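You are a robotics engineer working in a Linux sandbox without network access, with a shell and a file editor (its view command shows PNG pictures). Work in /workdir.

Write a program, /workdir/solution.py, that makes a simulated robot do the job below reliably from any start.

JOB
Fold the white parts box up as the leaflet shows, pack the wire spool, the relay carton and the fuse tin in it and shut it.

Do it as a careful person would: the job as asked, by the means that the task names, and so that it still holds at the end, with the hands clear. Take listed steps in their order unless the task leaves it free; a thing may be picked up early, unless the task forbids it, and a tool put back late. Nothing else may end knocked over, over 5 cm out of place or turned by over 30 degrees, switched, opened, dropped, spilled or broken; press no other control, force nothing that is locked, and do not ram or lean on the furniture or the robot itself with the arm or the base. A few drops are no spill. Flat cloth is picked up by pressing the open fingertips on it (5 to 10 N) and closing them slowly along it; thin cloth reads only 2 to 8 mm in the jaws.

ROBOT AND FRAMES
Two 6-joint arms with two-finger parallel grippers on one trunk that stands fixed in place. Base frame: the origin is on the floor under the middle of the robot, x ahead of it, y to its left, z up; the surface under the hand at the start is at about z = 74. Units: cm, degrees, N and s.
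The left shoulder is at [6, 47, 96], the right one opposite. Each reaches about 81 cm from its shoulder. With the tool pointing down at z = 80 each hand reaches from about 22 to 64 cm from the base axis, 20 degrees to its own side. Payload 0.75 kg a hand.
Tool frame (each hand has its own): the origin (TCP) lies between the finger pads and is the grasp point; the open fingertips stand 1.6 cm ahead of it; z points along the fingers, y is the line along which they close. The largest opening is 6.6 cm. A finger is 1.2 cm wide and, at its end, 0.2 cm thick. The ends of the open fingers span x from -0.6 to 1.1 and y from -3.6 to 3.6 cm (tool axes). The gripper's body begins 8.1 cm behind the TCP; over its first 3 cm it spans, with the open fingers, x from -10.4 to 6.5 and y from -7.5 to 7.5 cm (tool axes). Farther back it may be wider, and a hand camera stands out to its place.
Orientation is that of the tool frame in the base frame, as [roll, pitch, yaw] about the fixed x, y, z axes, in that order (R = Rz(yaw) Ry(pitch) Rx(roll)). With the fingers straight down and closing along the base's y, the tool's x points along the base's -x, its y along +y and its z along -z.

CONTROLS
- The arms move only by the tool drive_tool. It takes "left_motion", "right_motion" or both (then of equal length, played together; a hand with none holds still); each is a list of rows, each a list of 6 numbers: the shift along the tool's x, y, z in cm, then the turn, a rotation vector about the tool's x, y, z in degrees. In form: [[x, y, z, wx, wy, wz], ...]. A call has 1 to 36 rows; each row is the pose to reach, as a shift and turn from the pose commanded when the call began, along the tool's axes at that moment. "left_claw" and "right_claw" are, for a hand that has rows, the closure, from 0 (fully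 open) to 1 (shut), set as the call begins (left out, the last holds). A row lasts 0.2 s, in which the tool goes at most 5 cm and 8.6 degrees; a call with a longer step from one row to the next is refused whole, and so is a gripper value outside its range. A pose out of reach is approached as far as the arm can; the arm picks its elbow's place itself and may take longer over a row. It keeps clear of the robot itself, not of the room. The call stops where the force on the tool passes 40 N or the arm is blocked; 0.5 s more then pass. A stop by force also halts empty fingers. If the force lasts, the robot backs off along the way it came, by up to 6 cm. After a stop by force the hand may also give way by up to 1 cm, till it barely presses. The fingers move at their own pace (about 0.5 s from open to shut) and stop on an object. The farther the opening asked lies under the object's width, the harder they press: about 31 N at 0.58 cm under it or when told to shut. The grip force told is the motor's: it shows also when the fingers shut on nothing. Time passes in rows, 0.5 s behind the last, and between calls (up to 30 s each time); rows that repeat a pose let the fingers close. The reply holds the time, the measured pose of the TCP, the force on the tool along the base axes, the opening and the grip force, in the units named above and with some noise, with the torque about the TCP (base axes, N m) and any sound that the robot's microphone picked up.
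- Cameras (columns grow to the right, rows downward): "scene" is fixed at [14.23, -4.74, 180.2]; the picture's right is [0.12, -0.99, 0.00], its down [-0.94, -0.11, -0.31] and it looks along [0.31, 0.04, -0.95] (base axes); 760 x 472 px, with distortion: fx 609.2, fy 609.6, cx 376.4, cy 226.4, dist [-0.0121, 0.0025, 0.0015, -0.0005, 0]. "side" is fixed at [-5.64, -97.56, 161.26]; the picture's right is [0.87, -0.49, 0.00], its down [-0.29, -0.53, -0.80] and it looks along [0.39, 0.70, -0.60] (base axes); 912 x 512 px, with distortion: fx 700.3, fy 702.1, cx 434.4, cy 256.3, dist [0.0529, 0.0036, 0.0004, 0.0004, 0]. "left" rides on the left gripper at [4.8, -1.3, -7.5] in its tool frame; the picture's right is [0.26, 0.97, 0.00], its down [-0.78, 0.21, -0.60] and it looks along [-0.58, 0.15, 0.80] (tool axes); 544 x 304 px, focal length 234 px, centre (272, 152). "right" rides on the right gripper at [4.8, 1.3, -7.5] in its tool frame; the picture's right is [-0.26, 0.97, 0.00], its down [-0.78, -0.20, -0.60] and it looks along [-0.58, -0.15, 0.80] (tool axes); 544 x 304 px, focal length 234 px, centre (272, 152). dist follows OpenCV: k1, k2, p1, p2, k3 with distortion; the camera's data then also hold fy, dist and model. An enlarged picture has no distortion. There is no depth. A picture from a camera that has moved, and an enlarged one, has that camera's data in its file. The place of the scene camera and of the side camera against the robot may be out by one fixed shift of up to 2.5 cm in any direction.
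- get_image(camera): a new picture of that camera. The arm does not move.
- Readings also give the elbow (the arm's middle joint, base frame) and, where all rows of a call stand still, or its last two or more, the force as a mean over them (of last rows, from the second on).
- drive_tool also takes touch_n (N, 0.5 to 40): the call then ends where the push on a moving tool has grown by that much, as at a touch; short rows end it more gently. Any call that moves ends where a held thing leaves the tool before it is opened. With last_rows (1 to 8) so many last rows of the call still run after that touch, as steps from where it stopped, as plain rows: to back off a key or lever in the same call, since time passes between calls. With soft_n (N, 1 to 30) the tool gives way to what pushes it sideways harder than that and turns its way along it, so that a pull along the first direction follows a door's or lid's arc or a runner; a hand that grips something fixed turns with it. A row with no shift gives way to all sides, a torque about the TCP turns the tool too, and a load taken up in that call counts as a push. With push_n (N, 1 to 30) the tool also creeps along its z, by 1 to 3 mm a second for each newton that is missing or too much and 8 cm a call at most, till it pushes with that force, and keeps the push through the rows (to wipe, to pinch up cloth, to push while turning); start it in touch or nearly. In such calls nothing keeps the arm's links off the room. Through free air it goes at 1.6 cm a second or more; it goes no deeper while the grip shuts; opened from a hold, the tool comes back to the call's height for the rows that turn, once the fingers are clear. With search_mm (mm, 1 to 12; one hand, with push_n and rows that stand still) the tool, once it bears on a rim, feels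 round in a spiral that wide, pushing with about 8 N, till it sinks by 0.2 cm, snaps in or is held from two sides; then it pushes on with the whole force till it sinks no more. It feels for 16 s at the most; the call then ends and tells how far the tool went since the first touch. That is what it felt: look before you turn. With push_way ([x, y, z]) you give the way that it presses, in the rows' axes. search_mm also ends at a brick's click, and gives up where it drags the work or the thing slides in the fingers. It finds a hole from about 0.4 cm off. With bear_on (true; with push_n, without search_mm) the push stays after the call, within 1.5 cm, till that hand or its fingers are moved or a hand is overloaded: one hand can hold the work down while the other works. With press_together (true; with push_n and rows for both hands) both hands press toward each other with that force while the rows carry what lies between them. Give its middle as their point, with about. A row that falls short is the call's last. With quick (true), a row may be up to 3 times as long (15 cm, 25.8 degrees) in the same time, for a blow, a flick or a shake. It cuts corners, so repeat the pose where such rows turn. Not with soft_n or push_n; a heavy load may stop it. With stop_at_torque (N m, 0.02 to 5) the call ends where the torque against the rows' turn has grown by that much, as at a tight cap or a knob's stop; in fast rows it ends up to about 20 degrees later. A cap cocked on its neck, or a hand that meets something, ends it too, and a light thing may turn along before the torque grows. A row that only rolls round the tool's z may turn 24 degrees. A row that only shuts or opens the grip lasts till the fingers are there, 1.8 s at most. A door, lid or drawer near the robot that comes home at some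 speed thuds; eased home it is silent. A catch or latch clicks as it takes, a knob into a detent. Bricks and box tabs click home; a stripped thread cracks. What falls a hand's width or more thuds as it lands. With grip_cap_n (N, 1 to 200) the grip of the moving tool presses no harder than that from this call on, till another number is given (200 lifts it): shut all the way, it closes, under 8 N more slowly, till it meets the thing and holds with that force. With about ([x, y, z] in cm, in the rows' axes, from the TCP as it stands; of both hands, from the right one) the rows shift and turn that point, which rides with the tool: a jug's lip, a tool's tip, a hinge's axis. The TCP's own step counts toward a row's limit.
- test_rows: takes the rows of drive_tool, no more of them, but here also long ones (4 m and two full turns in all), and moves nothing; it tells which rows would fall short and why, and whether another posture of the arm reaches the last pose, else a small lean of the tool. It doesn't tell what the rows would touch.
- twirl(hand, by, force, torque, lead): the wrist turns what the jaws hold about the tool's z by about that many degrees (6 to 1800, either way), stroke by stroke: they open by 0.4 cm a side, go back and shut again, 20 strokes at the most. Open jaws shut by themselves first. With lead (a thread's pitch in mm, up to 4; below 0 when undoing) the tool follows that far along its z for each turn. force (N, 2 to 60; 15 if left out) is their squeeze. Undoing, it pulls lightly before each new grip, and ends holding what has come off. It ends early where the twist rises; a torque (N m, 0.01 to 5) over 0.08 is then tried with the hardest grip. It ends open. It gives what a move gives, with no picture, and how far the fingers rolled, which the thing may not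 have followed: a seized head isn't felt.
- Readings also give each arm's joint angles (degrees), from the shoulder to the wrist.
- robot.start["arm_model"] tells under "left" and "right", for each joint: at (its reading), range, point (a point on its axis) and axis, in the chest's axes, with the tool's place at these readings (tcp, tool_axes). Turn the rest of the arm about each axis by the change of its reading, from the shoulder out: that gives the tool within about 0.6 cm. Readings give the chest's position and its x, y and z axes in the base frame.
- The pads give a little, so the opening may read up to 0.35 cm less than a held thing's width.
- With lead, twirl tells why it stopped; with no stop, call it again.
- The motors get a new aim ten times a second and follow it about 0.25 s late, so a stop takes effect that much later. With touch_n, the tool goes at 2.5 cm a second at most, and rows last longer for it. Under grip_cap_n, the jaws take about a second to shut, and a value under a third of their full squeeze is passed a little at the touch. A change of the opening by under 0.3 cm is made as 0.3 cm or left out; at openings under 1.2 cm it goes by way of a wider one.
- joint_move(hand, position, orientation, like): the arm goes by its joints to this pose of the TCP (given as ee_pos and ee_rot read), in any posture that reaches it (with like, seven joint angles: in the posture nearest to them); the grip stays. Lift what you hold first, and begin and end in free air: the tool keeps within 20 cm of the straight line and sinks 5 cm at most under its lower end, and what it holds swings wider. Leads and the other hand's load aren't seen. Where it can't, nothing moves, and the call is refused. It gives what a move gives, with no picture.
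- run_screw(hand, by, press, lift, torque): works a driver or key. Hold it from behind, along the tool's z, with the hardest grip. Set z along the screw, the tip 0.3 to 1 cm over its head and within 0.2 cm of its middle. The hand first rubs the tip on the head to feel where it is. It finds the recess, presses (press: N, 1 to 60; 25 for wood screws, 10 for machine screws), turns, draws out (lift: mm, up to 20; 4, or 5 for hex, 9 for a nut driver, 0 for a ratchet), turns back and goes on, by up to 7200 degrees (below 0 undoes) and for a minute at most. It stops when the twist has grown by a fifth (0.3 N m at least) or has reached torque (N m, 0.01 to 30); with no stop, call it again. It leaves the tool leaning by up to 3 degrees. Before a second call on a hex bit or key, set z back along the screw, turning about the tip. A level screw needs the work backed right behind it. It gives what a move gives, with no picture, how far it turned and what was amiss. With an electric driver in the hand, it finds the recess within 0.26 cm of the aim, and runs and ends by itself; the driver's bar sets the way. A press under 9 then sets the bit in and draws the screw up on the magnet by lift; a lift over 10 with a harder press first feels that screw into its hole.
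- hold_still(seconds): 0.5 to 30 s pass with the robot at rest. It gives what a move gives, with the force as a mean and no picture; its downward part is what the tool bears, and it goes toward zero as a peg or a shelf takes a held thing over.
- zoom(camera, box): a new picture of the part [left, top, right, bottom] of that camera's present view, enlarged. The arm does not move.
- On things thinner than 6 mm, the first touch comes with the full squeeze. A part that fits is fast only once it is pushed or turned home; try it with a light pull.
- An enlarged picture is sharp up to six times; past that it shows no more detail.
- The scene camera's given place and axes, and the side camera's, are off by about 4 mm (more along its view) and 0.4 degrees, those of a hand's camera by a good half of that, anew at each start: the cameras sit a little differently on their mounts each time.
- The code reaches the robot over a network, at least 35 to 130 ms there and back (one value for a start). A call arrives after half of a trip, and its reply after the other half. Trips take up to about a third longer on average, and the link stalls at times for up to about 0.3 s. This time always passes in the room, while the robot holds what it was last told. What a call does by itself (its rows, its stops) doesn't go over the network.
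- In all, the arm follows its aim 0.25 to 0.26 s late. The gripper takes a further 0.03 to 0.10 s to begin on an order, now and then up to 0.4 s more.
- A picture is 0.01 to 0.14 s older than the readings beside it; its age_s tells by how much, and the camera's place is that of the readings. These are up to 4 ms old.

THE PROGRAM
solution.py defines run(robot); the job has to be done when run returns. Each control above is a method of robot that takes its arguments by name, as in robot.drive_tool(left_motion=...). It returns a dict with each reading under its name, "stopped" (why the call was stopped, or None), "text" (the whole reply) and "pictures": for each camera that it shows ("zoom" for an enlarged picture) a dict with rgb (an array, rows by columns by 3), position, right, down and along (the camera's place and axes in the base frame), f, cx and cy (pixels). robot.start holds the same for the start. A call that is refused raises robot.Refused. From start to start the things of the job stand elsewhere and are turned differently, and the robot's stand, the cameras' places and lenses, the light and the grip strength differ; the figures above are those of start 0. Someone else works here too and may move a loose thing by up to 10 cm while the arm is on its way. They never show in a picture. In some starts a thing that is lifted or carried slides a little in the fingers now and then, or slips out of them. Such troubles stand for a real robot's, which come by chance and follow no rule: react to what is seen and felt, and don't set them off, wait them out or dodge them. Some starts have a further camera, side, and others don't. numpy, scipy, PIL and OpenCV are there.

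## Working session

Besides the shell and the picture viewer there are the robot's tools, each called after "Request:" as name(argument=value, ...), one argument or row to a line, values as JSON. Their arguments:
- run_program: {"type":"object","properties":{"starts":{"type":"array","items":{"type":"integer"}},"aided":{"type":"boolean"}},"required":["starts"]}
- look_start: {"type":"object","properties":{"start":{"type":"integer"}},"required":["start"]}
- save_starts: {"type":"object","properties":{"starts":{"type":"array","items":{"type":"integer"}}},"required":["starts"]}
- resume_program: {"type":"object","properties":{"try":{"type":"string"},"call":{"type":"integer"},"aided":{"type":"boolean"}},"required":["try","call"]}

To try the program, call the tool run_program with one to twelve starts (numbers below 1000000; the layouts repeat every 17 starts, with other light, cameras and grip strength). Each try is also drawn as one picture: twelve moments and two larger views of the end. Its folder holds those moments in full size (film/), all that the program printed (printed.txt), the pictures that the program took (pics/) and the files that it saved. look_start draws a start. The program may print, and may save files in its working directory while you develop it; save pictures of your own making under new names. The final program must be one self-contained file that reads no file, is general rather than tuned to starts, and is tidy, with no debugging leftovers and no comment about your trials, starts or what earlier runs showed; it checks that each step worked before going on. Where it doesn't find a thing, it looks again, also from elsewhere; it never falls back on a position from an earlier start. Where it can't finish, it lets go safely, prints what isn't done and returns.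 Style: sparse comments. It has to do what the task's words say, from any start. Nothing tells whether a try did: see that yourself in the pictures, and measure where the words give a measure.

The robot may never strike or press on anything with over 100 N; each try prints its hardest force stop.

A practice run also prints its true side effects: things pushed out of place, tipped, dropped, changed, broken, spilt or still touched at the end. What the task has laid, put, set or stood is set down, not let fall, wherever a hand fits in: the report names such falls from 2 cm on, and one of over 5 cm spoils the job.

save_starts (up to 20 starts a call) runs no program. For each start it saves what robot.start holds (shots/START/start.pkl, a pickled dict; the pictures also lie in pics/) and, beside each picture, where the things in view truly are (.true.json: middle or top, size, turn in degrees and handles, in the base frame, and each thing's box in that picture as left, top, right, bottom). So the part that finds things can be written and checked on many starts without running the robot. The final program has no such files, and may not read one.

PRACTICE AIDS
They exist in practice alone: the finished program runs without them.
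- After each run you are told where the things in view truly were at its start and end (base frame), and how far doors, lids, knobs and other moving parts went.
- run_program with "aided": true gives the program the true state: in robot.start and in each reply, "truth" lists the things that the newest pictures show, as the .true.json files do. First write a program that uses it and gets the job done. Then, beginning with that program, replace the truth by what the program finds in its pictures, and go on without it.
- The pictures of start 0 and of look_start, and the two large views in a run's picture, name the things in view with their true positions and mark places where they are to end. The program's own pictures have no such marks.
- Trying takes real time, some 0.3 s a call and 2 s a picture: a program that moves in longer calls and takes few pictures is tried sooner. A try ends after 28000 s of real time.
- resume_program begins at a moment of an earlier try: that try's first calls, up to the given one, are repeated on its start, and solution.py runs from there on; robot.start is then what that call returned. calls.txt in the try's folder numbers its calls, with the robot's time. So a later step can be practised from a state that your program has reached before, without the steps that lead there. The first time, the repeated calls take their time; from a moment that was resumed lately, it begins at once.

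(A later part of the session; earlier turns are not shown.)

View /workdir/v/m.png

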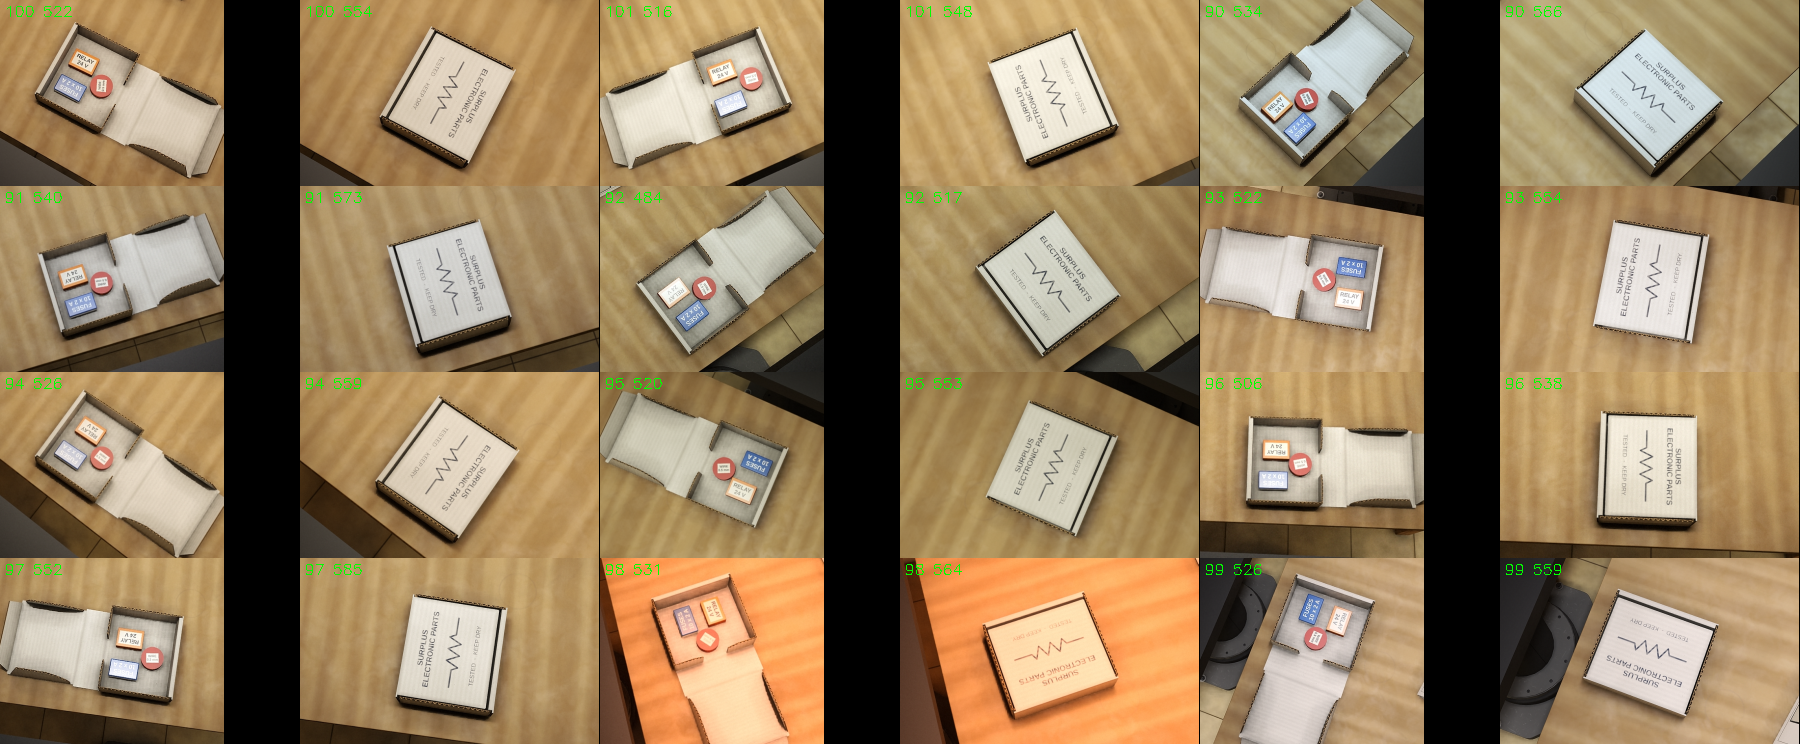

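```bash
cd /workdir && grep -nE "open\(|imread|imwrite|pickle|truth|np\.load|np\.save|os\.|sys\.|debug|DEBUG|TODO|trial|start [0-9]" solution.py; echo ---; grep -nE "^import|^from" solution.py; echo ---; grep -n "#" solution.py | head -80; echo ---; grep -n "print(" solution.py; echo ---; ls runs | grep '^070'; for s in 91 97; do echo "== $s"; ls runs/070_start$s; cat runs/070_start$s/printed.txt; done
```

```text
700:            trials = [{**bent, name: a} for a in values]
702:                trials += [{**bent, "lid": a, "back wall": bent["back wall"] - 0.73 * (a - bent["lid"])} for a in values if a > 6]
703:            bent = max(trials, key=lambda t: sum(view.score(found, t) for view in views) - min(0.2 * abs(t[name] - angles[name]), 6))
---
2:import re
3:from functools import partial
5:import cv2
6:import numpy as np
7:from numpy.linalg import inv, norm
8:from scipy.ndimage import map_coordinates
9:from scipy.optimize import least_squares
10:from scipy.spatial import ConvexHull
11:from scipy.spatial.transform import Rotation
---
22:# ---------------------------------------------------------------- poses
96:# ---------------------------------------------------------------- arms
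103:STIFF = np.array([1.5, 4.8, 4.2, 0.4, 0.9, 0.25])  # N m per degree
104:PLAY = np.array([0.22, 0.58, 0.48, 0.17, 0.15, 0.24])  # degrees
323:# ---------------------------------------------------------------- the box
324:# Box frame: origin on the table under the middle of the base, y towards the lid, x towards the robot.
325:# It is left-handed when the lid lies to the left, so that one choreography serves both cases.
328:BLANK = {  # panel: parent, a point of its hinge, its outline for x > 0 (None: no cut between two corners)
403:        foot = (panel.normals @ moves[name][2, :3] < -0.7) & (heights < 1)  # a wall is darker than the floor it stands on
425:# ---------------------------------------------------------------- pictures
571:# ---------------------------------------------------------------- the things to pack
669:# ---------------------------------------------------------------- calibration
674:# How far off each arm may be: its six joints, then the seats of its base and of its camera (three shifts, three turns).
701:            if name == "lid" and "back wall" in names:  # the lid's end may also stay where it is
799:# ---------------------------------------------------------------- moving about the box
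802:                    (0, 0, -17, 3), (0, 0, -21.5, 4)])  # balls: x, y, z, radius
929:# ---------------------------------------------------------------- folding
933:SPRUNG = {"front wall": 51, "wall top": 34, "inner wall": 71}  # rolled over and let go before the tabs hold
935:AJAR = [{"back wall": 49, "lid": lid, "flap": flap, ("wing", 1): 98, ("wing", -1): 98}  # let go before the flap holds
940:    wings_doubtful = False  # the lid stuck where its wings enter the tray
1038:        first = max(self.angles[name], -14)  # the wrist turns no farther; the jaws gather an ear that splays more
1148:        if first[0] > 12:  # a raised flap may be seen edge on, so its angle is doubtful
1266:# ---------------------------------------------------------------- the job
1268:SPARE = [(48, 47), (58, 47), (59, 38)]  # places for things that lie in the way, on either side
1269:RIM = (0, -6.95, 5.65)  # the top of the front wall
1567:        self.steady(44)  # leaning back, out of the flap's way
1570:            self.lead_flap((56, 0, flap), 8, (18, 0, flap))  # so that the lid stays off the table
---
1608:                    print(f"While withdrawing, {trouble}.")
1645:                print(f"Trying again: {trouble}.")
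1657:            print(f"Stopped: {trouble}. Not done:", ", ".join(dict.fromkeys(what for what, _ in steps[k:])))
1659:    print("The box is folded, packed and shut.")
---
070_start100
070_start101
070_start90
070_start91
070_start92
070_start93
070_start94
070_start95
070_start96
070_start97
070_start98
070_start99
== 91
calls.txt
film
film.png
pics
printed.txt
solution.py
Trying again: the relay carton was not grasped well.
The box is folded, packed and shut.
== 97
calls.txt
film
film.png
pics
printed.txt
solution.py
Trying again: the move was stopped: stopped in row 9 (right hand): the held thing left the tool; the commanded pose is now the measured one.
The box is folded, packed and shut.
```

```bash
cd /workdir && for d in runs/070_start*; do echo "$d: $(tr '\n' '|' < $d/printed.txt | cut -c1-400)"; done; python -m pyflakes solution.py 2>/dev/null | head; python -c "import ast;ast.parse(open('solution.py').read());print('ok')"
```

```text
runs/070_start100: The box is folded, packed and shut.|
runs/070_start101: The box is folded, packed and shut.|
runs/070_start90: The box is folded, packed and shut.|
runs/070_start91: Trying again: the relay carton was not grasped well.|The box is folded, packed and shut.|
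runs/070_start92: The box is folded, packed and shut.|
runs/070_start93: The box is folded, packed and shut.|
runs/070_start94: The box is folded, packed and shut.|
runs/070_start95: The box is folded, packed and shut.|
runs/070_start96: The box is folded, packed and shut.|
runs/070_start97: Trying again: the move was stopped: stopped in row 9 (right hand): the held thing left the tool; the commanded pose is now the measured one.|The box is folded, packed and shut.|
runs/070_start98: The box is folded, packed and shut.|
runs/070_start99: The box is folded, packed and shut.|
ok
```

```bash
cd /workdir && grep -n -i -B4 -A6 "left the tool" runs/070_start97/calls.txt | cut -c1-260; tail -3 runs/070_start97/calls.txt | cut -c1-200; ls runs/070_start97/pics | wc -l; head -5 runs/070_start97/calls.txt | cut -c1-200
```

```text
527 1182.8 s drive_tool
528 1182.8 s zoom
529 1212.8 s zoom
238
1 1.9 s joint_move
2 3.6 s joint_move
3 3.6 s get_image
4 12.7 s drive_tool
5 13.7 s hold_still
```

View /workdir/runs/070_start97/film.png

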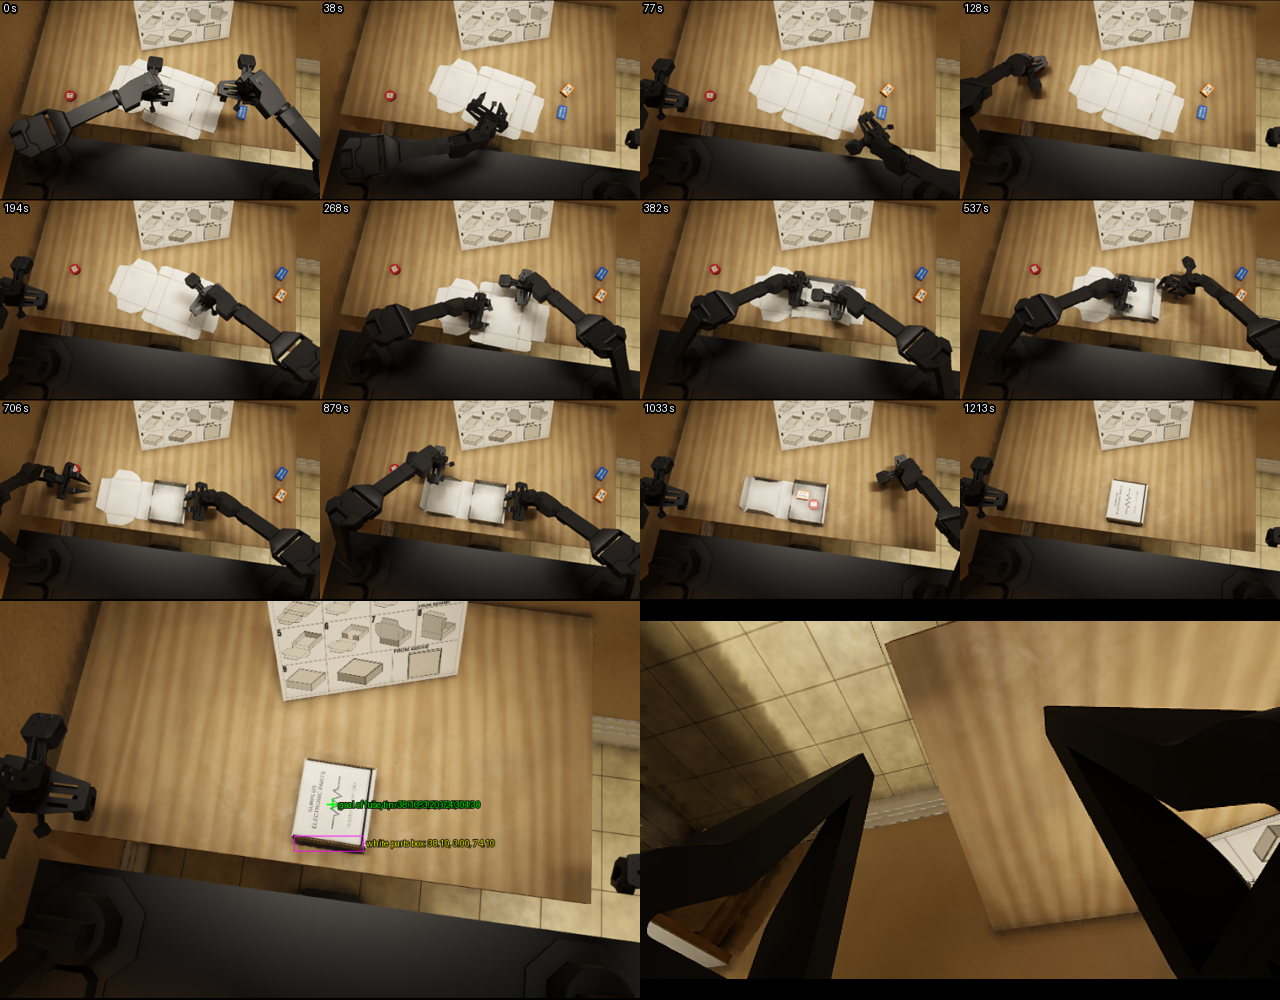

